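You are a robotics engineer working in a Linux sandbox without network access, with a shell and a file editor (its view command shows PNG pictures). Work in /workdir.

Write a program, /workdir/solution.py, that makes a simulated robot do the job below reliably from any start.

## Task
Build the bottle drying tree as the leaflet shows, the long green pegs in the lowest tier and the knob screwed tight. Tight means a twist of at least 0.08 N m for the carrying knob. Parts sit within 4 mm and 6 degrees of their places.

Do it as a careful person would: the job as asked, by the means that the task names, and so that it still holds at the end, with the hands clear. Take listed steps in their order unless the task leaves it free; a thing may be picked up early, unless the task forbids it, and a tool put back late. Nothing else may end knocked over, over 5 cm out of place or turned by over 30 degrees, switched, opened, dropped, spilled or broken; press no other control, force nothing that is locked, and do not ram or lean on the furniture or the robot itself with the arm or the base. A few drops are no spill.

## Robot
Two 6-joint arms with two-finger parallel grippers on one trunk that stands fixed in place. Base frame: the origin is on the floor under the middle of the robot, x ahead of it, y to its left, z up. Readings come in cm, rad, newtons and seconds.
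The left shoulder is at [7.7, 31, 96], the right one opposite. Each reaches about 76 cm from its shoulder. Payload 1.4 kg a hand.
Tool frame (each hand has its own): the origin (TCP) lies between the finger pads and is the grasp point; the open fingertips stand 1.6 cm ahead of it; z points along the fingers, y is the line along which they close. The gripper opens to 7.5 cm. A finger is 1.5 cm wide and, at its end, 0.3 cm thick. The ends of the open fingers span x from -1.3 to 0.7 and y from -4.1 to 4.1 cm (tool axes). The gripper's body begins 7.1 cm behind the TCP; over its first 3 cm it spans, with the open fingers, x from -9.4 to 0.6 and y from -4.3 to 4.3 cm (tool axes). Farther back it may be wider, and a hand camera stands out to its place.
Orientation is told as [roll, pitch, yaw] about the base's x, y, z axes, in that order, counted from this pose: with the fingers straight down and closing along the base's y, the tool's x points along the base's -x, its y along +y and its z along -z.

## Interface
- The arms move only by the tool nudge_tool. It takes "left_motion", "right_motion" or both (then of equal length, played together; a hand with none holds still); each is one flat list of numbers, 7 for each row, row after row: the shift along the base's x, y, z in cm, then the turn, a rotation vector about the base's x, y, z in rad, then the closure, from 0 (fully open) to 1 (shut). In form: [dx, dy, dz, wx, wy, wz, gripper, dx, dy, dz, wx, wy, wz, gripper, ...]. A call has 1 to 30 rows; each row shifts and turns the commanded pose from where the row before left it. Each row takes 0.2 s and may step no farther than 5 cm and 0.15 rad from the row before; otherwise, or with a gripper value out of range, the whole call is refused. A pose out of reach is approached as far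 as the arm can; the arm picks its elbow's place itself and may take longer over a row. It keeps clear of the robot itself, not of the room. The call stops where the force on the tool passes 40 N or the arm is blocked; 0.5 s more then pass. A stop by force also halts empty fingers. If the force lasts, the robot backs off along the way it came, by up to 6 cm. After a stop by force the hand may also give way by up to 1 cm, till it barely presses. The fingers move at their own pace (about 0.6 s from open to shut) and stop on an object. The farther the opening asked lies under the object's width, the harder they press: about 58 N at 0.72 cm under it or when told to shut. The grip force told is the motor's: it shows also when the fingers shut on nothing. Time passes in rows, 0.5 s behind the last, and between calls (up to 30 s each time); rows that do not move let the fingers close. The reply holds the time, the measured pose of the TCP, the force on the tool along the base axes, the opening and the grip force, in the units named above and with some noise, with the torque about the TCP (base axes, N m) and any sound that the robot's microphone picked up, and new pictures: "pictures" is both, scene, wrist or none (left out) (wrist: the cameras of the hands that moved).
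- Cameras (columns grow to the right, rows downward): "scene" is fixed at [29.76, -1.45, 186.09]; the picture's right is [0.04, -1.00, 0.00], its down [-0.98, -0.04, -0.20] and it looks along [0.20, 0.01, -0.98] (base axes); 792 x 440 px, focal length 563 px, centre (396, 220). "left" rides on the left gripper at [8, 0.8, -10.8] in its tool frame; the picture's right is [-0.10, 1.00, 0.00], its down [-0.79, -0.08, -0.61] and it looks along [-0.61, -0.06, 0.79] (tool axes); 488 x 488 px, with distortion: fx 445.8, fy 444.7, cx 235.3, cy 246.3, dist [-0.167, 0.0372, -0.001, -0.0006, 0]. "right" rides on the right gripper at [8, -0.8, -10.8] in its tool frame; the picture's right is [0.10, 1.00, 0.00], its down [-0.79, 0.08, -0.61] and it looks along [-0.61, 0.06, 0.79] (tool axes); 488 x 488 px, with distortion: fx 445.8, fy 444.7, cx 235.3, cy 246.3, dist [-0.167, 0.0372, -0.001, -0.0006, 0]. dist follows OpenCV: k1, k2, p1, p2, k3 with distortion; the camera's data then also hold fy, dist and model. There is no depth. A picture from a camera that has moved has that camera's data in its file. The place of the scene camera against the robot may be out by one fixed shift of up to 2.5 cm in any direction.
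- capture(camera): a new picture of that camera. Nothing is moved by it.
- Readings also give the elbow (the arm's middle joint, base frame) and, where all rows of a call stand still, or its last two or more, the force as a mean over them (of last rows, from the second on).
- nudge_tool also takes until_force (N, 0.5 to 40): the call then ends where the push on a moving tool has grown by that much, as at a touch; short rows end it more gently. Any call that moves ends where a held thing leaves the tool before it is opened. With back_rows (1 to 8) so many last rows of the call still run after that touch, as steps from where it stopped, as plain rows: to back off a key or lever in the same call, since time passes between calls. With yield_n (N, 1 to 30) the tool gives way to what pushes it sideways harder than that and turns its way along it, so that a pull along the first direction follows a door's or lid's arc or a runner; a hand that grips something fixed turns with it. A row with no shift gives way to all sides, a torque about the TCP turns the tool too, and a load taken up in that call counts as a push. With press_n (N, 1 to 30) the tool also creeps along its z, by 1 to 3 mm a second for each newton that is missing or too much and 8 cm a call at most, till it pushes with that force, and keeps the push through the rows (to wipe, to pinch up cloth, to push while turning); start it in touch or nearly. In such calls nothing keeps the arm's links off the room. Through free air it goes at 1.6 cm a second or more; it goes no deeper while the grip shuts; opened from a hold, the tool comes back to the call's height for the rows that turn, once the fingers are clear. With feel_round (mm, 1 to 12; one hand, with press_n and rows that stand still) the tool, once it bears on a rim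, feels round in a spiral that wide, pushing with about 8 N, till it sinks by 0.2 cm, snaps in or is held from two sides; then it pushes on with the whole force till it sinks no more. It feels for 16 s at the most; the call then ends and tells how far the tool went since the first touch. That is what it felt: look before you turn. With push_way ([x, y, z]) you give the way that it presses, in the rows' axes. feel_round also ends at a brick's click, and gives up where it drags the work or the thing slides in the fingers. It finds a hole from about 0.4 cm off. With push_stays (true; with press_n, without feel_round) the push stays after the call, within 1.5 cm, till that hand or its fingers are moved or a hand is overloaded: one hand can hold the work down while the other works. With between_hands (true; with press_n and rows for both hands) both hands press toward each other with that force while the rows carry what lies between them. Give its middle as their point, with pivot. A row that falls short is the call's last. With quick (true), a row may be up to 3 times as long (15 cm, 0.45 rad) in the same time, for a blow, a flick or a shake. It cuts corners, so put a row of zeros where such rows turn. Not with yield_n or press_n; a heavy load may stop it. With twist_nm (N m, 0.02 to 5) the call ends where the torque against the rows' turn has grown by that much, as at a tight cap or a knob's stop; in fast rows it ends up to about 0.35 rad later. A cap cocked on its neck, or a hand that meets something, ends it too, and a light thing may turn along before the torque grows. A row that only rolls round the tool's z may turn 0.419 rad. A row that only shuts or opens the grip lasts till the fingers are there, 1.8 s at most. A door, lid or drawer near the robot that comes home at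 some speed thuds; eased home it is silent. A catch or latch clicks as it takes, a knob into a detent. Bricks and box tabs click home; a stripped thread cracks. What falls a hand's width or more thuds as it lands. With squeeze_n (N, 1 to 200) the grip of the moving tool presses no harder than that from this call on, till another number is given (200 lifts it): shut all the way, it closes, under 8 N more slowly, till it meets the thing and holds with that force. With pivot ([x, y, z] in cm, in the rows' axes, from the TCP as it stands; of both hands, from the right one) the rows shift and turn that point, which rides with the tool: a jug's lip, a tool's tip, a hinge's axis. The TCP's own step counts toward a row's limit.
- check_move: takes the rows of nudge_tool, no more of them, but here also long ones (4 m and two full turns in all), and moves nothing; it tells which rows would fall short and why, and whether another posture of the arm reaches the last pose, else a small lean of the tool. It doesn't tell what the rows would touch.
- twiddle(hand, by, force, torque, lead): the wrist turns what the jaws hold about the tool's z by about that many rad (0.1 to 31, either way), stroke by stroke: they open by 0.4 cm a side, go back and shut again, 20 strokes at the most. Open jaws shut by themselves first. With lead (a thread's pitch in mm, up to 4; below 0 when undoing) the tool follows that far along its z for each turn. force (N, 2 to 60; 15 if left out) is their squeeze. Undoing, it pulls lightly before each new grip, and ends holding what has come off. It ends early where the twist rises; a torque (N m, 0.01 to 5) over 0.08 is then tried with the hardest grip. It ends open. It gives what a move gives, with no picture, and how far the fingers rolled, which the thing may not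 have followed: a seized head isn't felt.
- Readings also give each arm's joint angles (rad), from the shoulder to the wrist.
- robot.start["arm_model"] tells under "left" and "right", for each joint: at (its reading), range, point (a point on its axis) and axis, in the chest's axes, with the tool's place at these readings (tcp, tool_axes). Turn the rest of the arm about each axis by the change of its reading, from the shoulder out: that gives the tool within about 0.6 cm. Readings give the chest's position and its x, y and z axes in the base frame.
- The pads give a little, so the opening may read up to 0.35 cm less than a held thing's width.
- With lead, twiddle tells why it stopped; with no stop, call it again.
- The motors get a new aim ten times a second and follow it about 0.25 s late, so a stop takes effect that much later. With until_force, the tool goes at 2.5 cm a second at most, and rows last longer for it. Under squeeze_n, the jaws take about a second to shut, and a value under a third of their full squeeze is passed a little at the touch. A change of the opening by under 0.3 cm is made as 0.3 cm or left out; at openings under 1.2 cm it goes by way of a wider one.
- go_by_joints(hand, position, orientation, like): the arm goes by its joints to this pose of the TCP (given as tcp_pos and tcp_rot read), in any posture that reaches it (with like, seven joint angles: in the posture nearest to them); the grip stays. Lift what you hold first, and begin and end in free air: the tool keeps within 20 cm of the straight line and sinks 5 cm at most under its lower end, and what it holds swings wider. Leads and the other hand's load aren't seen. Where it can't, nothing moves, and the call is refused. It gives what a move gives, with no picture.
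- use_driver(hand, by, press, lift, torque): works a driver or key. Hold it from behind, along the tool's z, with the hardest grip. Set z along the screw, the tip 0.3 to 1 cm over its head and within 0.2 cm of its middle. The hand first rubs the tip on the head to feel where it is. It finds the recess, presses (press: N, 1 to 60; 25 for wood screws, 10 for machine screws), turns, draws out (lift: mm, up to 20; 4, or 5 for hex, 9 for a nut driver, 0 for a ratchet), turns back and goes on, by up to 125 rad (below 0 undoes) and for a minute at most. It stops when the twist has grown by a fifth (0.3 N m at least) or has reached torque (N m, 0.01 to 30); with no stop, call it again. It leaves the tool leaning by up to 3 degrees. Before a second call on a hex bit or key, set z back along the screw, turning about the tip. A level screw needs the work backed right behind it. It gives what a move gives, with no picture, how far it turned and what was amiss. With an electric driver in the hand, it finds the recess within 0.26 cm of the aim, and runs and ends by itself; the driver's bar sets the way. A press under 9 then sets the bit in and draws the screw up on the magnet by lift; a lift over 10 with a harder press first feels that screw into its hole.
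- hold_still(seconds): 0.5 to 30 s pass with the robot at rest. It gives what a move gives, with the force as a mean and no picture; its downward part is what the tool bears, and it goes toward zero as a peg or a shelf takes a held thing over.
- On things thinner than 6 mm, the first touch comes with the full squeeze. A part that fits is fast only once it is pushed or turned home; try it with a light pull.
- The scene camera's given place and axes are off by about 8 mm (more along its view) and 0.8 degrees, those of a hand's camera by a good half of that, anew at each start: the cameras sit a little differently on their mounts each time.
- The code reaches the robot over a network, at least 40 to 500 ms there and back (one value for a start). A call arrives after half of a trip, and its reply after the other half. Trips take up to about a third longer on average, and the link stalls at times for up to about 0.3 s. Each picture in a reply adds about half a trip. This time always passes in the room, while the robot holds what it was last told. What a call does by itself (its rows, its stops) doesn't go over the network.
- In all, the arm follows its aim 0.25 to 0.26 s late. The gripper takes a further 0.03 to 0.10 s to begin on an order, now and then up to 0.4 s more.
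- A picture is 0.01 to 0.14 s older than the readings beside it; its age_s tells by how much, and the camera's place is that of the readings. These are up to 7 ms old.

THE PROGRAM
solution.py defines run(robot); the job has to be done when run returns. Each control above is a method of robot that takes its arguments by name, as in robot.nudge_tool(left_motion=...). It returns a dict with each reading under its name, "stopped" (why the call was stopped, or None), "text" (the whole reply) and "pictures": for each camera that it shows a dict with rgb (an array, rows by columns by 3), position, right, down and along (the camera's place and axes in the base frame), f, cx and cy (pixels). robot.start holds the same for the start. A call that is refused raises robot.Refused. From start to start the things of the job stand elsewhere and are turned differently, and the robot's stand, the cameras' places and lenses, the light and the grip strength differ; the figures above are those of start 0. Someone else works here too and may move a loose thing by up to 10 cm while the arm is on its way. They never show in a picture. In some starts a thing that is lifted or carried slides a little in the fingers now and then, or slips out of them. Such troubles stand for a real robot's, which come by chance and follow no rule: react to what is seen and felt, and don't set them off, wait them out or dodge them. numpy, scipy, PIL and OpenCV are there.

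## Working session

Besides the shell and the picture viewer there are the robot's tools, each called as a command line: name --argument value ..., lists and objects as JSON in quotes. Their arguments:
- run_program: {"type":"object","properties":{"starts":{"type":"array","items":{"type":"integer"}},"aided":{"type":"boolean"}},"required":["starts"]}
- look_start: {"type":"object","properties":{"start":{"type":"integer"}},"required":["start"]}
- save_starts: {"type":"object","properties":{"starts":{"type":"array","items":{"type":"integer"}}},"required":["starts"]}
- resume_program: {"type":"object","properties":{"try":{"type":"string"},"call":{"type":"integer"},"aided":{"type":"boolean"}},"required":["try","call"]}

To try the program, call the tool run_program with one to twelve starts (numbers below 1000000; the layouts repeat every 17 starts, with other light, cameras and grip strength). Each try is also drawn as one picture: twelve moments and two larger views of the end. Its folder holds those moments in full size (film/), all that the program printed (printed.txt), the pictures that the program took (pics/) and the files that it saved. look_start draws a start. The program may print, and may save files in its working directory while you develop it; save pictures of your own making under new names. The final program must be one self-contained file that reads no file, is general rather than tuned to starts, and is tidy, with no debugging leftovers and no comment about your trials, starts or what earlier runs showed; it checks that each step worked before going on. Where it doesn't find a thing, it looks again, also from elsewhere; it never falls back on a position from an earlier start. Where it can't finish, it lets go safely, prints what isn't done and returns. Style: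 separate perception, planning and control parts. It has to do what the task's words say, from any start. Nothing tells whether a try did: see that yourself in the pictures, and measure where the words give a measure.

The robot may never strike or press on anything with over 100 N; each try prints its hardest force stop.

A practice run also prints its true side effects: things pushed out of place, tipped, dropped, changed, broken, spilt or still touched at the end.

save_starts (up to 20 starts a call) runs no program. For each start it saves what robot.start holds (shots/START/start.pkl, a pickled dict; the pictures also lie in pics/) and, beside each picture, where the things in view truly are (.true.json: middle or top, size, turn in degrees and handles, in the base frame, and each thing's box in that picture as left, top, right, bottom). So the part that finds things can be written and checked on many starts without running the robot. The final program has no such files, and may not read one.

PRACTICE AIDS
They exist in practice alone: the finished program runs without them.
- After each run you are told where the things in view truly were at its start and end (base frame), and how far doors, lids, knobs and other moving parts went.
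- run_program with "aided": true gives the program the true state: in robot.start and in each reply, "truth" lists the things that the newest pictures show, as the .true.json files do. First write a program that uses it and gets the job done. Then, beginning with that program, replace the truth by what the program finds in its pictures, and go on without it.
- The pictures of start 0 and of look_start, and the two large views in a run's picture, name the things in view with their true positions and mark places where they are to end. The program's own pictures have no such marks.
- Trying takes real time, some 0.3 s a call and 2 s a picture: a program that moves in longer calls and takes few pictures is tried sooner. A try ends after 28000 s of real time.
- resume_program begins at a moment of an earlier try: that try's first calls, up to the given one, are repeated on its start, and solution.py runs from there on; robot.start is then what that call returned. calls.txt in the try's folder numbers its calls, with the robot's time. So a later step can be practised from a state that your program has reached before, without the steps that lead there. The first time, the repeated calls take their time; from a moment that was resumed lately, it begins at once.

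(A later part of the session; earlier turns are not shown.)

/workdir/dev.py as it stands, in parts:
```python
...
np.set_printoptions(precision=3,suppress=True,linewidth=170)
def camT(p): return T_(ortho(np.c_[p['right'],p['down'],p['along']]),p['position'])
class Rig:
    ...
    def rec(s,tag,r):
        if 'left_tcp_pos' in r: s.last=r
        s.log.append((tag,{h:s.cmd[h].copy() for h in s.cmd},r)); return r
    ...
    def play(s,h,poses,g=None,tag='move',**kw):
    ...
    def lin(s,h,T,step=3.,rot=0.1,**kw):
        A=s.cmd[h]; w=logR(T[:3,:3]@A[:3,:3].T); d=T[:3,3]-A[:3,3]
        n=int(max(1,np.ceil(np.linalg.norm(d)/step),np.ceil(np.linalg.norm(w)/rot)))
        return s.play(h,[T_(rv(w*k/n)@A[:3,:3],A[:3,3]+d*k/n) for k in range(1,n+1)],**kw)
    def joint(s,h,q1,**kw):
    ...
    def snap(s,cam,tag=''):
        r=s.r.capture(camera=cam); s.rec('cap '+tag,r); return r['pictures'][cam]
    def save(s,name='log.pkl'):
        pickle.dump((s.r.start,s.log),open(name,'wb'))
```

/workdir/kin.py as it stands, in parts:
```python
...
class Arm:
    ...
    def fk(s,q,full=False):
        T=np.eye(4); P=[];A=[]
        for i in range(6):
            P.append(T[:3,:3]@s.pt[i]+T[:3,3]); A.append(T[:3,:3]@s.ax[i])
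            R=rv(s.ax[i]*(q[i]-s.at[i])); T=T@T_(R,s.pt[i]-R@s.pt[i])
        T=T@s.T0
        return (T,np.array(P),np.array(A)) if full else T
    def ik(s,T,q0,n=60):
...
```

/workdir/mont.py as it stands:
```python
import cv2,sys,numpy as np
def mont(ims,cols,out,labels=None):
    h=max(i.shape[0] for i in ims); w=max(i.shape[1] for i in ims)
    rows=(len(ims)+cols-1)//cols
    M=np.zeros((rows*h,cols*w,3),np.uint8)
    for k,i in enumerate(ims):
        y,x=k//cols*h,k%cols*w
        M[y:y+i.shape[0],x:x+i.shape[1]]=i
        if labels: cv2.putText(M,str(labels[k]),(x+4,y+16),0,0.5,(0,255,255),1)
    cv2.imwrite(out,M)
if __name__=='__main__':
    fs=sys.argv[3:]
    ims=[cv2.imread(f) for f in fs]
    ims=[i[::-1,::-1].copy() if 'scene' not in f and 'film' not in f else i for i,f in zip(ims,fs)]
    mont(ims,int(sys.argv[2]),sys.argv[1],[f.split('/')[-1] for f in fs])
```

View /workdir/v/a.png

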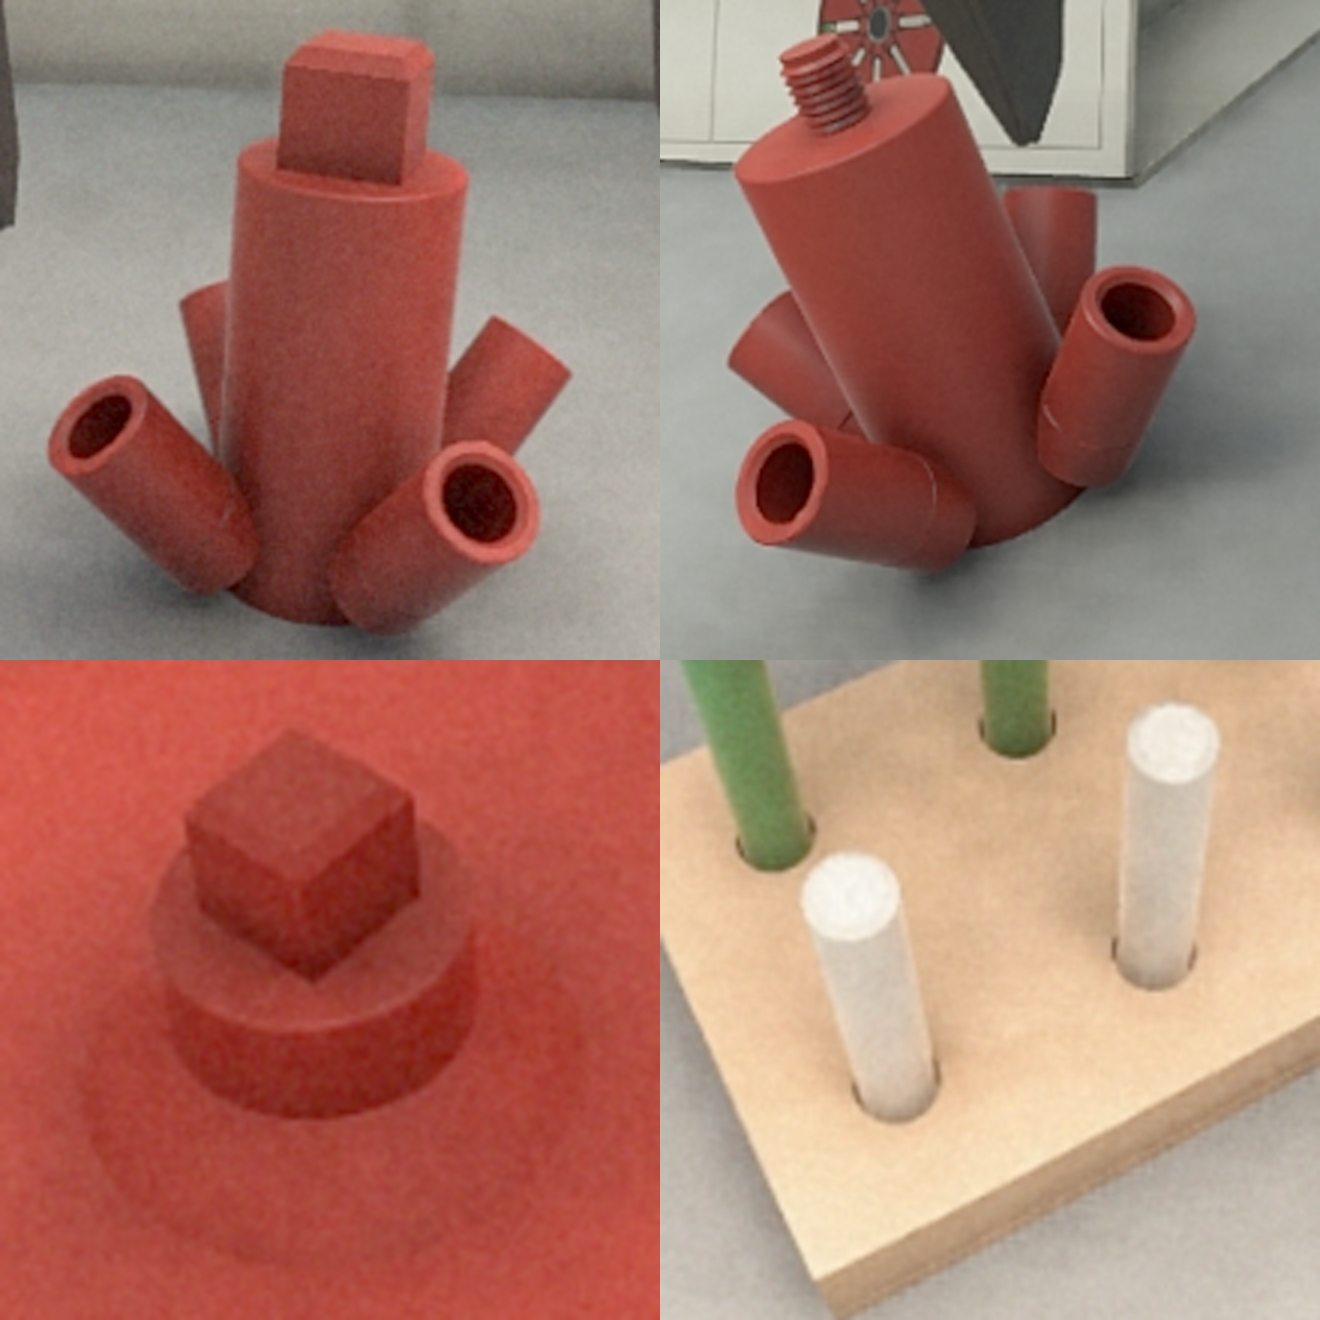

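```bash
mkdir -p /workdir/src; cd /workdir; cat > src/a_geometry.py <<'EOF'
import itertools

import cv2
import numpy as np
from scipy.optimize import least_squares
from scipy.spatial.transform import Rotation

# =============================================================================
# Geometry (lengths in cm, angles in rad, poses as 4 x 4 matrices)
# =============================================================================

EX, EY, EZ = np.eye(3)
QUARTER = np.pi / 2


def unit(v):
    v = np.asarray(v, float)
    return v / np.maximum(np.linalg.norm(v, axis=-1, keepdims=True), 1e-12)


def cross(a, b):
    a, b = np.asarray(a), np.asarray(b)
    return np.stack([a[..., 1] * b[..., 2] - a[..., 2] * b[..., 1],
                     a[..., 2] * b[..., 0] - a[..., 0] * b[..., 2],
                     a[..., 0] * b[..., 1] - a[..., 1] * b[..., 0]], -1)


def rot(vector):
    """Rotation matrix of a rotation vector."""
    return cv2.Rodrigues(np.asarray(vector, float).reshape(3, 1))[0]


def rotvec(matrix):
    return Rotation.from_matrix(matrix).as_rotvec()


def pose(rotation=np.eye(3), place=(0.0, 0.0, 0.0)):
    out = np.eye(4)
    out[:3, :3], out[:3, 3] = rotation, place
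    return out


def shift(*vector):
    return pose(place=np.ravel(vector))


def spin(vector):
    return pose(rot(vector))


def inv(frame):
    return pose(frame[:3, :3].T, -frame[:3, :3].T @ frame[:3, 3])


def carry(frame, points):
    return np.asarray(points, float) @ frame[:3, :3].T + frame[:3, 3]


def stepped(frame, step):
    """The frame shifted by step[:3] and turned about its origin by step[3:], in its parent's axes."""
    return pose(rot(step[3:]) @ frame[:3, :3], frame[:3, 3] + step[:3])


def gap(target, frame):
    """The step that takes frame to target."""
    return np.r_[target[:3, 3] - frame[:3, 3], rotvec(target[:3, :3] @ frame[:3, :3].T)]


def orthonormal(matrix):
    u, _, vt = np.linalg.svd(matrix)
    return u @ vt


def aligning(a, b):
    """The least rotation that turns direction a into direction b."""
    axis = cross(a, b)
    return rot(unit(axis) * np.arctan2(np.linalg.norm(axis), np.dot(a, b)))


def angle_between(a, b):
    return float(np.arctan2(np.linalg.norm(cross(a, b)), np.dot(a, b)))


def wrap(angle, period=2 * np.pi):
    return (angle + period / 2) % period - period / 2


def heading(frame):
    return float(np.arctan2(frame[1, 0] - frame[0, 1], frame[0, 0] + frame[1, 1]))


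def upright(x, y, z, yaw):
    return pose(rot(EZ * yaw), (x, y, z))
EOF
cat > vis.py <<'EOF'
exec(open('/workdir/src/a_geometry.py').read())
np.set_printoptions(precision=3,suppress=True,linewidth=170)

class Shape:
    def __init__(s):
        s.rods=[]; s.boxes=[]; s.walls=[]
        s.fixed=[]; s.sides=[]
    def rod(s,a,b,ra,rb=None,edges=True,hide=True,n=None):
        a,b=np.array(a,float),np.array(b,float); rb=ra if rb is None else rb
        if hide: s.rods.append((a,b,min(ra,rb)))
        if edges: s.sides.append((a,b,ra,rb,n or 12))
    def ring(s,c,nrm,r,n=24):
        R=aligning(EZ,unit(nrm)); t=np.arange(n)*2*np.pi/n
        u=np.c_[np.cos(t),np.sin(t),0*t]@R.T
        s.fixed.append((np.array(c)+r*u,cross(unit(nrm),u)))
    def bar(s,a,b,n=6):
        a,b=np.array(a,float),np.array(b,float); t=((np.arange(n)+0.5)/n*0.9+0.05)[:,None]
        s.fixed.append((a+t*(b-a),np.tile(unit(b-a),(n,1))))
    def box(s,T,half): s.boxes.append((T,np.array(half)))
    def outline(s,eye):
        P=[f[0] for f in s.fixed]; D=[f[1] for f in s.fixed]
        for a,b,ra,rb,n in s.sides:
            L=np.linalg.norm(b-a); z=(b-a)/L; e=eye-a; h=e@z; x=e-h*z; d=np.linalg.norm(x); x/=d; y=cross(z,x)
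            c=np.clip((ra+(rb-ra)*h/L)/d,-1,1); t=((np.arange(n)+0.5)/n)[:,None]
            for sg in (1,-1):
                u=c*x+sg*np.sqrt(1-c*c)*y; p,q=a+ra*u,b+rb*u
                P.append(p+t*(q-p)); D.append(np.tile(unit(q-p),(n,1)))
        s.group=np.concatenate([np.full(len(p),i) for i,p in enumerate(P)])
        return np.vstack(P),np.vstack(D)
    def hides(s,P,eye,slack=0.04):
        V=eye-P; hid=np.zeros(len(P),bool)
        for a,b,r in s.rods:
            L=np.linalg.norm(b-a); z=(b-a)/L; o=P-a; oz=o@z; vz=V@z; vz=np.where(abs(vz)<1e-9,1e-9,vz)
            A=(V*V).sum(1)-vz*vz+1e-12; B=(o*V).sum(1)-oz*vz; C=(o*o).sum(1)-oz*oz-(r-slack)**2
            disc=B*B-A*C; q=np.sqrt(np.maximum(disc,0))
            t0,t1=(slack-oz)/vz,(L-slack-oz)/vz
            lo=np.maximum(np.maximum((-B-q)/A,np.minimum(t0,t1)),0); hi=np.minimum(np.minimum((-B+q)/A,np.maximum(t0,t1)),1)
            hid|=(disc>0)&(lo<hi)
        for T,half in s.boxes:
            o=(P-T[:3,3])@T[:3,:3]; v=V@T[:3,:3]; v=np.where(abs(v)<1e-9,1e-9,v)
            t0,t1=(-(half-slack)-o)/v,((half-slack)-o)/v
            hid|=np.maximum(np.minimum(t0,t1).max(1),0)<np.minimum(np.maximum(t0,t1).min(1),1)
        for r,z0,z1 in s.walls:
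            A=(V[:,:2]**2).sum(1)+1e-12; B=(P[:,:2]*V[:,:2]).sum(1); C=(P[:,:2]**2).sum(1)-r*r
            disc=B*B-A*C; q=np.sqrt(np.maximum(disc,0))
            for t in ((-B-q)/A,(-B+q)/A):
                z=P[:,2]+t*V[:,2]; hid|=(disc>0)&(t>0)&(t<1)&(z>z0)&(z<z1-slack)
        return hid

class View:
    def __init__(s,p):
        rgb=p['rgb']; s.f=p['f']; s.T=pose(orthonormal(np.c_[p['right'],p['down'],p['along']]),p['position'])
        s.c=np.array([p['cx'],p['cy']],float)-0.5; s.valid=np.ones(rgb.shape[:2],np.uint8); s.hand='dist' in p
        if 'dist' in p:
            K=np.array([[p['f'],0,p['cx']],[0,p['fy'],p['cy']],[0,0,1]]); s.c=np.array([p['cx'],p['cy']])+24
            K2=np.array([[s.f,0,s.c[0]],[0,s.f,s.c[1]],[0,0,1]])
            mx,my=cv2.initUndistortRectifyMap(K,np.array(p['dist'],float),None,K2,(rgb.shape[1]+48,rgb.shape[0]+48),cv2.CV_32F)
            s.valid=((mx>1)&(my>1)&(mx<rgb.shape[1]-2)&(my<rgb.shape[0]-2)).astype(np.uint8)
            rgb=cv2.remap(rgb,mx,my,cv2.INTER_CUBIC,borderMode=cv2.BORDER_REPLICATE)
        s.rgb=rgb; s.img=cv2.GaussianBlur(rgb.astype(np.float32),(0,0),0.7)
        s.gx=cv2.Sobel(s.img,cv2.CV_32F,1,0)/8; s.gy=cv2.Sobel(s.img,cv2.CV_32F,0,1)/8
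    def proj(s,Pc): return s.f*Pc[...,:2]/np.maximum(Pc[...,2:],0.5)+s.c
    def samp(s,im,uv):
        return cv2.remap(im,uv[...,0].astype(np.float32),uv[...,1].astype(np.float32),cv2.INTER_LINEAR,borderMode=cv2.BORDER_REPLICATE)
    def edges(s,uv,n,reach,sig):
        o=np.arange(-reach,reach+0.01,0.5); t=n[:,::-1]*[1,-1]; G=0
        for k in (-1.5,0,1.5):
            g=uv[:,None]+o[None,:,None]*n[:,None]+k*t[:,None]
            G=G+(s.samp(s.gx,g)*n[:,None,:1]+s.samp(s.gy,g)*n[:,None,1:])/3
        m=np.linalg.norm(G,axis=2)
        peak=(m[:,1:-1]>=m[:,:-2])&(m[:,1:-1]>m[:,2:])&(m[:,1:-1]>2.5)
        sc=peak*np.minimum(m[:,1:-1],20)*np.exp(-0.5*(o[1:-1]/sig)**2)
        j=sc.argmax(1)+1; i=np.arange(len(uv)); a,b,c=m[i,j-1],m[i,j],m[i,j+1]
        d=o[j]+0.25*np.clip((a-c)/np.minimum(a-2*b+c,-1e-6),-1,1)
        return d,b*(sc.max(1)>0)
def proj_outline(v,shape,M):
    eye=inv(M)[:3,3]; P,D=shape.outline(eye); Pc=carry(M,P); uv=v.proj(Pc)
    t=unit(v.proj(Pc+0.01*D@M[:3,:3].T)-uv); n=t[:,::-1]*[1,-1]
    ok=~shape.hides(P,eye)&(Pc[:,2]>2)
    h,w=v.valid.shape; ii=np.clip(uv.round().astype(int),0,[w-1,h-1]); ok&=(v.valid[ii[:,1],ii[:,0]]>0)&(uv>1).all(1)&(uv<[w-2,h-2]).all(1)
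    return Pc,uv,n,ok
def coarse(v,shape,M,R=50):
    Pc,uv,n,ok=proj_outline(v,shape,M); uv,n=uv[ok],n[ok]
    gx=np.pad(v.gx,((R+2,R+2),(R+2,R+2),(0,0))); gy=np.pad(v.gy,((R+2,R+2),(R+2,R+2),(0,0))); S=np.zeros((2*R+1,2*R+1),np.float32)
    for (x,y),nn in zip(uv.round().astype(int),n):
        a,b=gx[y+2:y+2*R+3,x+2:x+2*R+3],gy[y+2:y+2*R+3,x+2:x+2*R+3]
        g=a*nn[0]+b*nn[1]; red=g[...,0]-g[...,1]
        S+=np.minimum(np.abs(red),8)+0.3*np.minimum(np.linalg.norm(g,axis=2),8)
    S=cv2.GaussianBlur(S,(0,0),1.5); y,x=np.unravel_index(S.argmax(),S.shape); c=uv.mean(0)-v.c
    return pose(aligning(unit(np.r_[c,v.f]),unit(np.r_[c+[x-R,y-R],v.f])))@M
def refine(v,shape,M,sigs=(8,6,4,3,2,1.5,1,1,1),prior=(2,0.15)):
    M0=M
    for sg in sigs:
        Pc,uv,n,ok=proj_outline(v,shape,M); Pc,uv,n=Pc[ok],uv[ok],n[ok]
        d,st=v.edges(uv,n,np.ceil(2.5*sg),sg)
        g=np.c_[n,-(n*Pc[:,:2]).sum(1)/Pc[:,2]]*v.f/Pc[:,2:]
        Jm=np.c_[g,cross(Pc-M[:3,3],g)]; x=np.zeros(6); W=np.diag([prior[0]**-2.]*3+[prior[1]**-2.]*3)*sg**2*4
        for _ in range(4):
            w=np.minimum(st/10,1)/(1+((d-Jm@x)/(0.6*sg))**2)
            x=np.linalg.solve(Jm.T@(Jm*w[:,None])+W,Jm.T@(w*d)+W@gap(M0,M))
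        M=stepped(M,x)
    r=d-Jm@x
    return M,np.mean((abs(r)<1)&(st>0)),np.median(abs(r[st>0]))
def draw(v,items,k=3,crop=True):
    im=(255*(v.rgb[:,:,::-1]/255.)**0.7).astype(np.uint8); im=cv2.resize(im,None,fx=k,fy=k,interpolation=cv2.INTER_CUBIC); U=[]
    for shape,M in items:
        Pc,uv,n,ok=proj_outline(v,shape,M); U.append(uv[ok])
        for p in uv[ok]: cv2.circle(im,tuple((((p+0.5)*k-0.5)*16).astype(int)),16,(0,255,0),-1,cv2.LINE_AA,4)
    if crop:
        U=np.vstack(U); a=np.maximum((U.min(0)-12)*k,0).astype(int); b=((U.max(0)+12)*k).astype(int); im=im[a[1]:b[1],a[0]:b[0]]
    return im[::-1,::-1].copy() if v.hand else im

def plug(s,z0,half,h,ch,yaw):
    T=upright(0,0,z0,yaw); s.box(T@shift(0,0,(h-ch)/2),(half,half,(h-ch)/2)); s.box(T@shift(0,0,h/2),(half-ch,half-ch,h/2))
    for k in range(4):
        F=T@spin(EZ*k*QUARTER)
        s.bar(*carry(F,[(half,half,0),(half,half,h-ch)])); s.bar(*carry(F,[(half,-half,0),(half,half,0)])); s.bar(*carry(F,[(half,-half,h-ch),(half,half,h-ch)]))
        s.bar(*carry(F,[(half-ch,ch-half,h),(half-ch,half-ch,h)]),n=4)
def tier(p,top=False):
    s=Shape(); s.rod((0,0,0),(0,0,p['H']),p['R'],n=16); s.ring((0,0,p['H']),EZ,p['R'],36); s.ring((0,0,0),EZ,p['R'],36)
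    for k in range(4):
        F=rot(EZ*k*QUARTER); m=F@[p['mr'],0,p['mz']]; a=F@[np.sin(p['tilt']),0,np.cos(p['tilt'])]
        s.rod(m-3.9*a,m,p['ro'],edges=False); s.rod(m-3.4*a,m-0.1*a,p['ro'],hide=False,n=10); s.ring(m,a,p['ro'],20); s.ring(m,a,p['ri'],16)
    if top: s.rod((0,0,p['H']),(0,0,8.9),p['sr'],n=4)
    else: plug(s,p['H'],p['half'],9.5-p['H'],p['ch'],np.pi/4)
    return s
def dish(p):
    s=Shape(); s.ring((0,0,p['rh']),EZ,p['Ro'],120); s.ring((0,0,p['rh']),EZ,p['Ri'],120); s.ring((0,0,p['fz']),EZ,p['Rf'],120); s.ring((0,0,0),EZ,p['Rb'],120)
    s.walls.append(((p['Rf']+p['Rb'])/2,0,p['rh'])); s.rod((0,0,0),(0,0,p['fz']),p['Rb'],edges=False)
    s.rod((0,0,p['cz']),(0,0,p['bz']),p['br'],n=4); s.ring((0,0,p['bz']),EZ,p['br'],30); s.ring((0,0,p['cz']),EZ,p['br'],30); s.ring((0,0,p['fz']),EZ,p['cr'],40)
    plug(s,p['bz'],p['half'],5.5-p['bz'],p['ch'],0)
    return s
def bundle(build,p,free,obs,sigs=(3,2,1.5,1,1,1)):
    """obs: list of [view, M, args]"""
    for sg in sigs:
        rowsJ=[];rowsd=[];rowsw=[]; N=len(free)+6*len(obs)
        for i,(v,M,arg) in enumerate(obs):
            sh=build(p,*arg); Pc,uv,n,ok=proj_outline(v,sh,M); Jm=np.zeros((len(uv),N))
            for j,k in enumerate(free):
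                P2,_=build({**p,k:p[k]+1e-3},*arg).outline(inv(M)[:3,3]); Jm[:,j]=((v.proj(carry(M,P2))-uv)*n).sum(1)/1e-3
            g=np.c_[n,-(n*Pc[:,:2]).sum(1)/Pc[:,2]]*v.f/Pc[:,2:]
            Jm[:,len(free)+6*i:len(free)+6*i+6]=np.c_[g,cross(Pc-M[:3,3],g)]
            d,st=v.edges(uv[ok],n[ok],np.ceil(2.5*sg),sg); rowsJ.append(Jm[ok]); rowsd.append(d); rowsw.append(np.minimum(st/10,1))
        Jm=np.vstack(rowsJ); d=np.concatenate(rowsd); w0=np.concatenate(rowsw); x=np.zeros(N)
        for _ in range(5):
            w=w0/(1+((d-Jm@x)/(0.6*sg))**2); H=Jm.T@(Jm*w[:,None])+np.eye(N)*3; x=np.linalg.solve(H,Jm.T@(w*d))
        for j,k in enumerate(free): p[k]+=x[j]
        for i,o in enumerate(obs): o[1]=stepped(o[1],x[len(free)+6*i:][:6])
    sd=np.sqrt(np.diag(np.linalg.inv(H)))*0.5
    print(' '.join(f'{k}={p[k]:.3f}({sd[j]:.3f})' for j,k in enumerate(free)),'med',np.median(abs(d-Jm@x)[w0>0]))
    return p
EOF
cat > t1.py <<'EOF'
from vis import *
import pickle
from mont import mont
st,log=pickle.load(open('runs/003_start4/log.pkl','rb'))
V={t[4:]:View(list(r['pictures'].values())[0]) for t,c,r in log if t.startswith('cap')}
pt=dict(H=7.5,R=1.8,mr=4.3,mz=3.9,tilt=0.7,ro=0.95,ri=0.64,half=1.0,ch=0.2,sr=0.55)
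pd=dict(rh=2.6,Ro=12.2,Ri=11.9,Rf=11.6,Rb=11.9,fz=0.4,cz=1.8,bz=3.5,br=2.0,cr=3.5,half=1.,ch=0.2)
A=upright(56.7,24.9,74,0);B=upright(61.4,47.1,74,np.radians(108));C=upright(57,-23.7,74,np.radians(-172));D=upright(44.1,.5,74,np.radians(-174))
ims=[]
for k,W,sh in [('5',A,tier(pt)),('7',B,tier(pt)),('8',B,tier(pt)),('9',B,tier(pt)),('12',C,tier(pt,True)),('2',D,dish(pd)),('3',D,dish(pd)),('15',D,dish(pd))]:
    v=V[k]; M=inv(v.T)@W; ims.append(draw(v,[(sh,M)],1,False))
mont(ims,4,'v/a.png')
EOF
python3 t1.py
```

```text
(no output)
```

View /workdir/v/a.png

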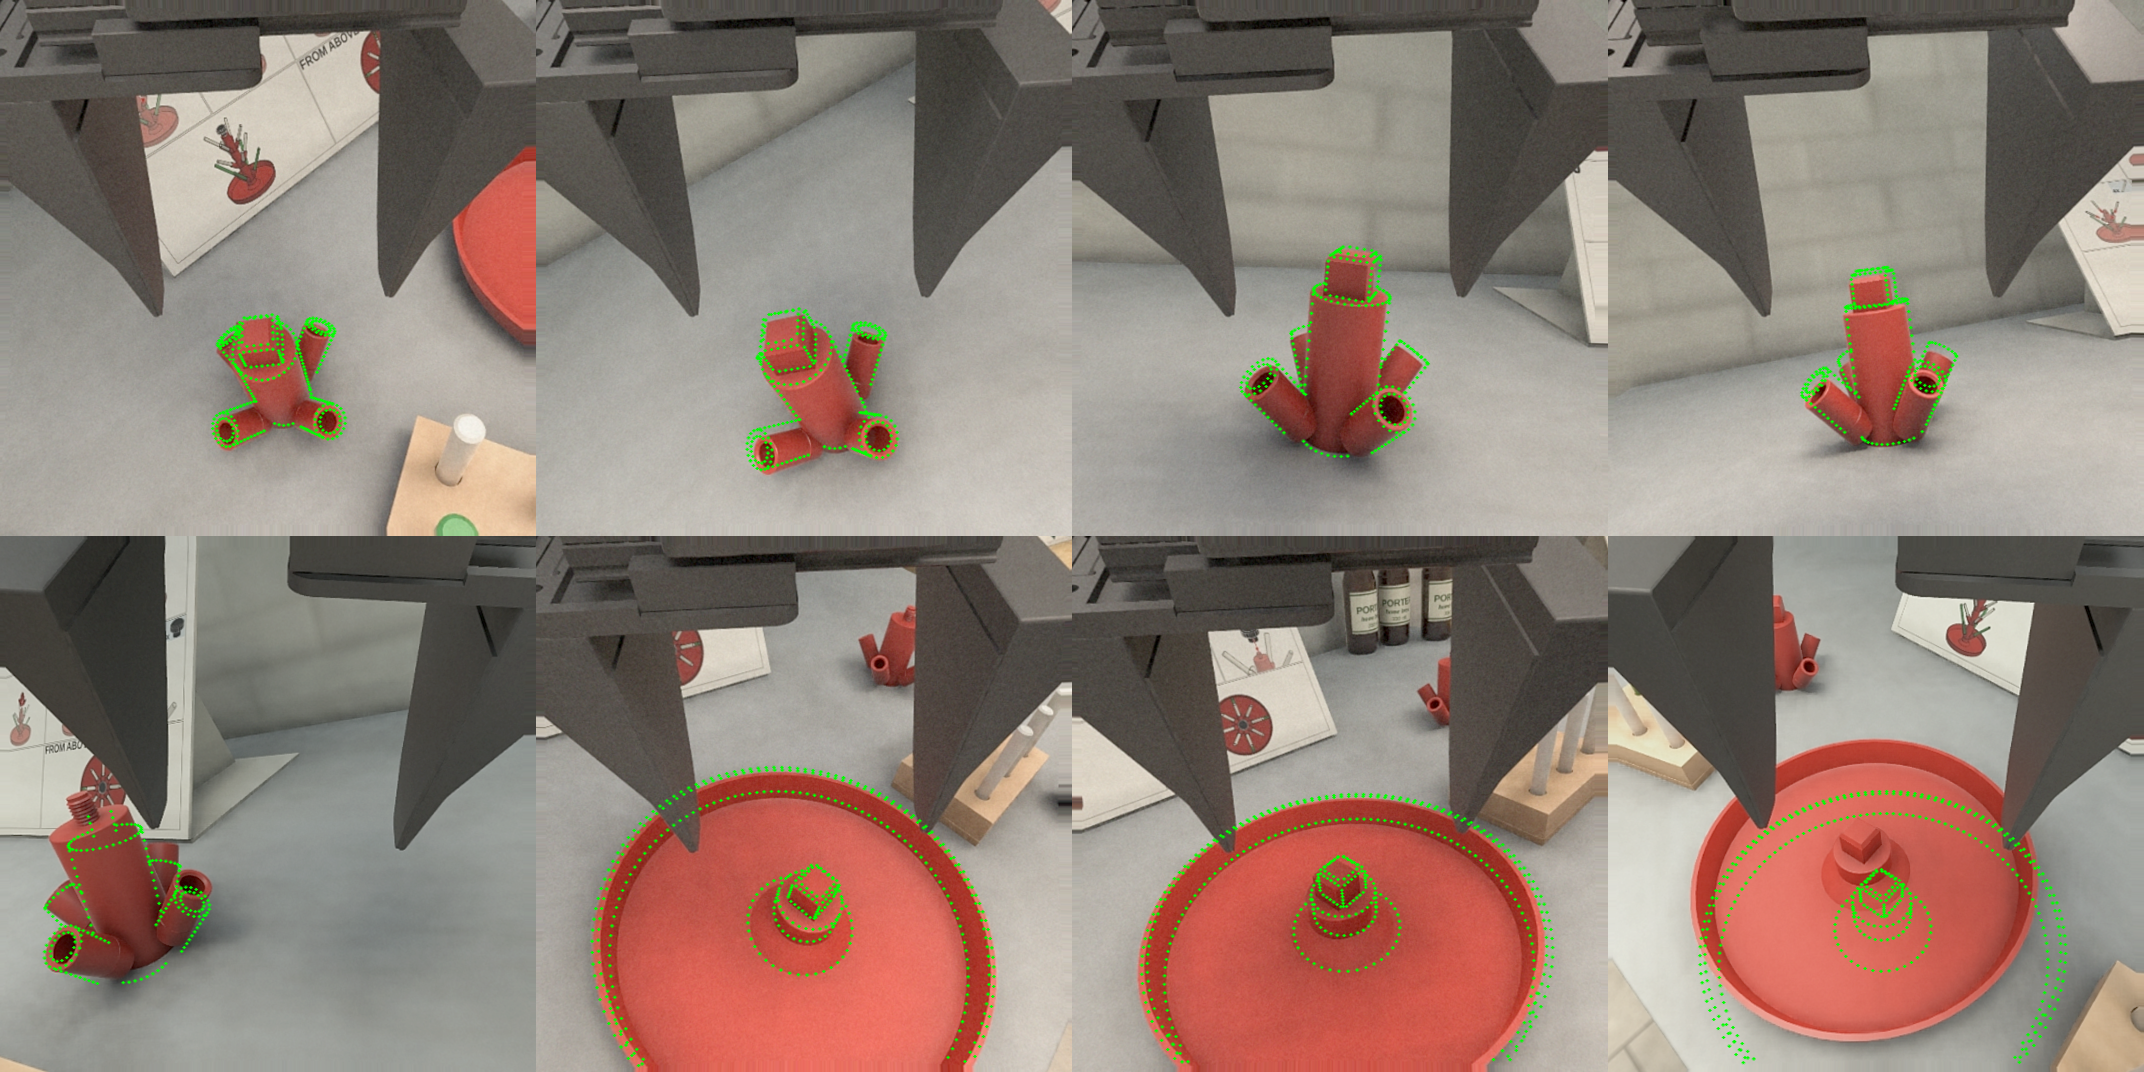

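```bash
cd /workdir; cat > t1.py <<'EOF'
from vis import *
import pickle
from mont import mont
st,log=pickle.load(open('runs/003_start4/log.pkl','rb'))
V={t[4:]:View(list(r['pictures'].values())[0]) for t,c,r in log if t.startswith('cap')}
pt=dict(H=7.5,R=1.8,mr=4.3,mz=3.7,tilt=0.7,ro=0.95,ri=0.64,half=1.0,ch=0.2,sr=0.55)
pd=dict(rh=2.6,Ro=12.2,Ri=11.9,Rf=11.4,Rb=11.7,fz=0.4,cz=1.8,bz=3.5,br=1.9,cr=3.3,half=1.,ch=0.2)
A=upright(56.7,24.9,74,0);B=upright(61.4,47.1,74,np.radians(108));C=upright(57,-23.7,74,np.radians(-172));D=upright(44.1,.5,74,np.radians(-174))
obs=[]
for k,W,top in [('5',A,0),('7',B,0),('8',B,0),('9',B,0),('12',C,1),('11',upright(59.9,-31.9,74,np.radians(-172)),1)]:
    v=V[k]; sh=tier(pt,top); M=coarse(v,sh,inv(v.T)@W); M,a,b=refine(v,sh,M); print(k,a,b); obs.append([v,M,(top,)])
bundle(tier,pt,['H','R','mr','mz','tilt','ro','ri','half','ch','sr'],obs)
ims=[draw(v,[(tier(pt,*a),M)],3) for v,M,a in obs[1:5]]
obs2=[]
for k in ['2','3','4','15']:
    v=V[k]; sh=dish(pd); M=coarse(v,sh,inv(v.T)@D); M,a,b=refine(v,sh,M); print(k,a,b); obs2.append([v,M,()])
bundle(dish,pd,[k for k in pd if k!='Ro'],obs2,sigs=(5,4,3,2,1.5,1,1,1))
ims+=[draw(v,[(dish(pd),M)],2) for v,M,a in obs2[2:]]
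mont(ims,3,'v/a.png')
EOF
python3 t1.py
```

```text
5 0.757396449704142 0.5074216015028137
7 0.6688741721854304 0.5090642372672293
8 0.7054545454545454 0.4440762983824774
9 0.7366412213740458 0.44547076706654365
12 0.7464788732394366 0.4520054758900617
11 0.08203125 0.9033680624116839
H=7.475(0.006) R=1.893(0.003) mr=4.276(0.005) mz=3.576(0.006) tilt=0.700(0.002) ro=0.941(0.002) ri=0.609(0.003) half=1.004(0.003) ch=0.259(0.006) sr=0.538(0.008) med 0.3696870569366275
2 0.6845794392523364 0.47141682328618534
3 0.6264236902050114 0.5196923069125413
4 0.738359201773836 0.4161193983930182
15 0.6003861003861004 0.5854287239959092
rh=2.817(0.009) Ri=11.844(0.003) Rf=11.255(0.004) Rb=11.651(0.007) fz=0.710(0.012) cz=1.786(0.015) bz=3.508(0.010) br=2.068(0.004) cr=3.419(0.005) half=1.011(0.003) ch=0.223(0.005) med 0.14991617883889619
```

View /workdir/v/a.png

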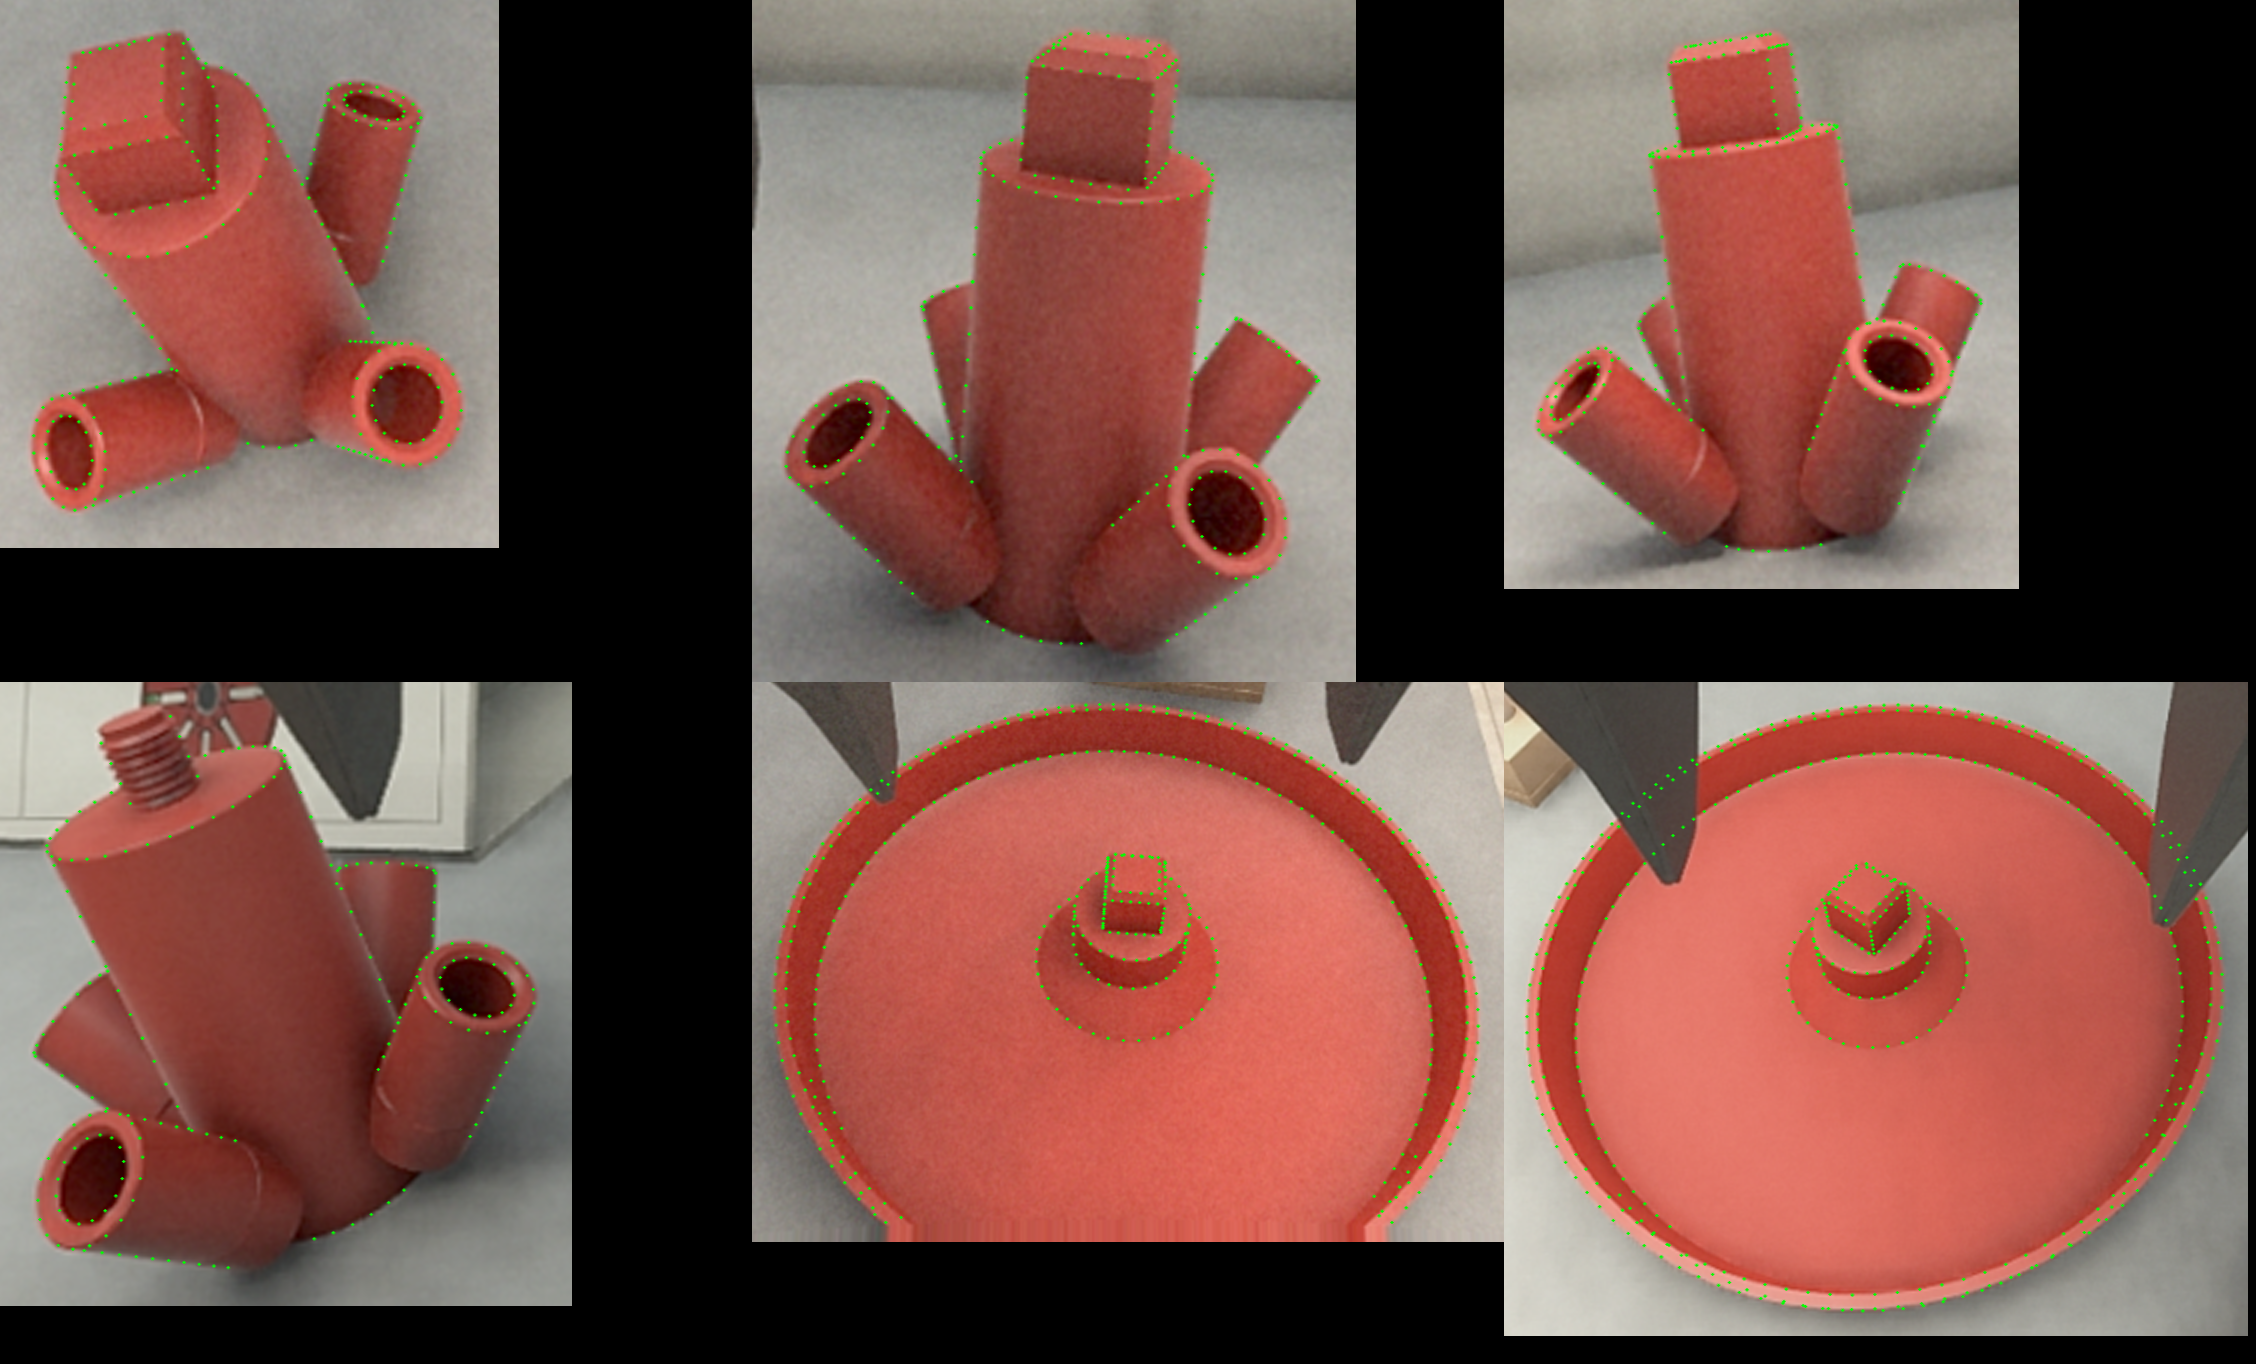

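```bash
cd /workdir; cat > solution.py <<'EOF'
import sys,os
sys.path.insert(0,'/workdir')
from dev import *
def run(robot):
    g=Rig(robot); rng=np.random.default_rng(1)
    D=np.array([t for t in robot.start['truth'] if t['name']=='drip dish'][0]['centre'])
    park=np.array([-0.7,0.0,1.5,1.3,1.57,0])
    for h in ('left','right'): g.joint(h,park)
    g.snap('scene','park')
    for h in ('left','right'):
        a=g.arm[h]; n=0
        while n<26:
            q=rng.uniform([0.1,0,0.5,-0.3,0.8,-1.7],[0.9,1.2,2.0,1.2,2.3,1.7])
            T=a.fk(q); C=T@g.X[h]; p=(np.linalg.inv(C)@np.r_[D,1])[:3]
            if not (20<p[2]<36 and abs(p[0]/p[2])<0.12 and -0.3<p[1]/p[2]<-0.1 and T[2,3]>92 and C[2,3]>93 and T[0,3]<62 and T[2,2]<-0.5): continue
            n+=1
            q0,_=a.ik(g.cmd[h],g.q(h))
            path=[a.fk(q0+(q-q0)*t) for t in np.linspace(0,1,10)]
            if min(min(P[2,3],(P@g.X[h])[2,3]) for P in path)<90.5: n-=1; continue
            g.joint(h,q)
            g.rec('hold',robot.hold_still(seconds=0.5))
            g.snap(h,'pose')
            if n in (5,):
                for j in range(6):
                    for d in (0.03,-0.03):
                        q2=q.copy(); q2[j]+=d; g.joint(h,q2); g.rec('hold',robot.hold_still(seconds=0.5)); g.snap(h,f'j{j}')
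                for k in range(3):
                    for d in [0.2]*8+[-0.2]*8:
                        T=g.cmd[h].copy(); T[k,3]+=d; g.lin(h,T,tag='small')
        g.joint(h,park+[0.3,0,0,-0.8,0,0])
        for c in (0.2,0.4,0.6,0.8,1.0,0.0):
            g.play(h,[g.cmd[h]]*3,g=c); g.snap(h,f'grip')
        g.joint(h,park)
    g.save()
EOF
```

```text
(no output)
```

run_program --starts '[4,11]' --aided true

```text
start 4: the program ran to its end; ended at 383 s after 355 calls; force stops 0; side effects: none; picture: runs/004_start4/film.png
truly, at the start (base frame, cm): drip dish middle [44.1, 0.5, 76.7], turned -174.0 degrees; tree tier middle [56.7, 24.9, 78.7], turned 0.0 degrees; long bottle peg middle [46.2, -27.8, 81.3], turned -89.0 degrees; long bottle peg middle [46.1, -23.2, 81.3], turned -89.0 degrees; long bottle peg middle [43.3, 31.6, 81.3], turned -73.0 degrees; long bottle peg middle [44.6, 27.3, 81.3], turned -73.0 degrees; tree tier middle [61.4, 47.1, 78.7], turned 108.0 degrees; short bottle peg middle [41.4, -27.9, 79.5], turned -89.0 degrees; short bottle peg middle [41.3, -23.3, 79.5], turned -89.0 degrees; short bottle peg middle [41.2, -18.7, 79.5], turned -89.0 degrees; short bottle peg middle [46.0, -18.6, 79.5], turned -89.0 degrees; top tier middle [59.9, -31.9, 78.4], turned -172.0 degrees; short bottle peg middle [41.4, 21.4, 79.5], turned -73.0 degrees; short bottle peg middle [40.0, 25.8, 79.5], turned -73.0 degrees; short bottle peg middle [38.7, 30.2, 79.5], turned -73.0 degrees; short bottle peg middle [46.0, 22.9, 79.5], turned -73.0 degrees
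truly, at the end (base frame, cm): drip dish middle [44.1, 0.5, 76.7], turned -174.0 degrees; tree tier middle [56.7, 24.9, 78.7], turned 0.0 degrees; long bottle peg middle [46.2, -27.8, 81.3], turned -89.0 degrees; long bottle peg middle [46.1, -23.2, 81.3], turned -89.0 degrees; long bottle peg middle [43.3, 31.6, 81.3], turned -73.0 degrees; long bottle peg middle [44.6, 27.3, 81.3], turned -73.0 degrees; tree tier middle [61.4, 47.1, 78.7], turned 108.0 degrees; short bottle peg middle [41.4, -27.9, 79.5], turned -89.0 degrees; short bottle peg middle [41.3, -23.3, 79.5], turned -89.0 degrees; short bottle peg middle [41.2, -18.7, 79.5], turned -89.0 degrees; short bottle peg middle [46.0, -18.6, 79.5], turned -89.0 degrees; top tier middle [59.9, -31.9, 78.4], turned -172.0 degrees; short bottle peg middle [41.4, 21.4, 79.5], turned -73.0 degrees; short bottle peg middle [40.0, 25.8, 79.5], turned -73.0 degrees; short bottle peg middle [38.7, 30.2, 79.5], turned -73.0 degrees; short bottle peg middle [46.0, 22.9, 79.5], turned -73.0 degrees

start 11: the program ran to its end; ended at 435 s after 355 calls; force stops 0; side effects: none; picture: runs/004_start11/film.png
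truly, at the start (base frame, cm): drip dish middle [48.7, 2.3, 76.7], turned 1.0 degrees; tree tier middle [67.5, 23.6, 78.7], turned -88.0 degrees; long bottle peg middle [53.6, -33.5, 81.3], turned -97.0 degrees; long bottle peg middle [54.2, -28.9, 81.3], turned -97.0 degrees; long bottle peg middle [44.7, 32.3, 81.3], turned -89.0 degrees; long bottle peg middle [44.9, 27.7, 81.3], turned -89.0 degrees; tree tier middle [56.1, 39.8, 78.7], turned 18.0 degrees; short bottle peg middle [48.8, -32.9, 79.5], turned -97.0 degrees; short bottle peg middle [49.4, -28.3, 79.5], turned -97.0 degrees; short bottle peg middle [49.9, -23.8, 79.5], turned -97.0 degrees; short bottle peg middle [54.7, -24.3, 79.5], turned -97.0 degrees; top tier middle [61.2, -45.8, 78.4], turned -9.0 degrees; short bottle peg middle [40.2, 22.9, 79.5], turned -89.0 degrees; short bottle peg middle [40.1, 27.5, 79.5], turned -89.0 degrees; short bottle peg middle [39.9, 32.1, 79.5], turned -89.0 degrees; short bottle peg middle [45.0, 23.1, 79.5], turned -89.0 degrees
truly, at the end (base frame, cm): drip dish middle [48.7, 2.3, 76.7], turned 1.0 degrees; tree tier middle [67.5, 23.6, 78.7], turned -88.0 degrees; long bottle peg middle [53.6, -33.5, 81.3], turned -97.0 degrees; long bottle peg middle [54.2, -28.9, 81.3], turned -97.0 degrees; long bottle peg middle [44.7, 32.3, 81.3], turned -89.0 degrees; long bottle peg middle [44.9, 27.7, 81.3], turned -89.0 degrees; tree tier middle [56.1, 39.8, 78.7], turned 18.0 degrees; short bottle peg middle [48.8, -32.9, 79.5], turned -97.0 degrees; short bottle peg middle [49.4, -28.3, 79.5], turned -97.0 degrees; short bottle peg middle [49.9, -23.8, 79.5], turned -97.0 degrees; short bottle peg middle [54.7, -24.3, 79.5], turned -97.0 degrees;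 top tier middle [61.2, -45.8, 78.4], turned -9.0 degrees; short bottle peg middle [40.2, 22.9, 79.5], turned -89.0 degrees; short bottle peg middle [40.1, 27.5, 79.5], turned -89.0 degrees; short bottle peg middle [39.9, 32.1, 79.5], turned -89.0 degrees; short bottle peg middle [45.0, 23.1, 79.5], turned -89.0 degrees
```

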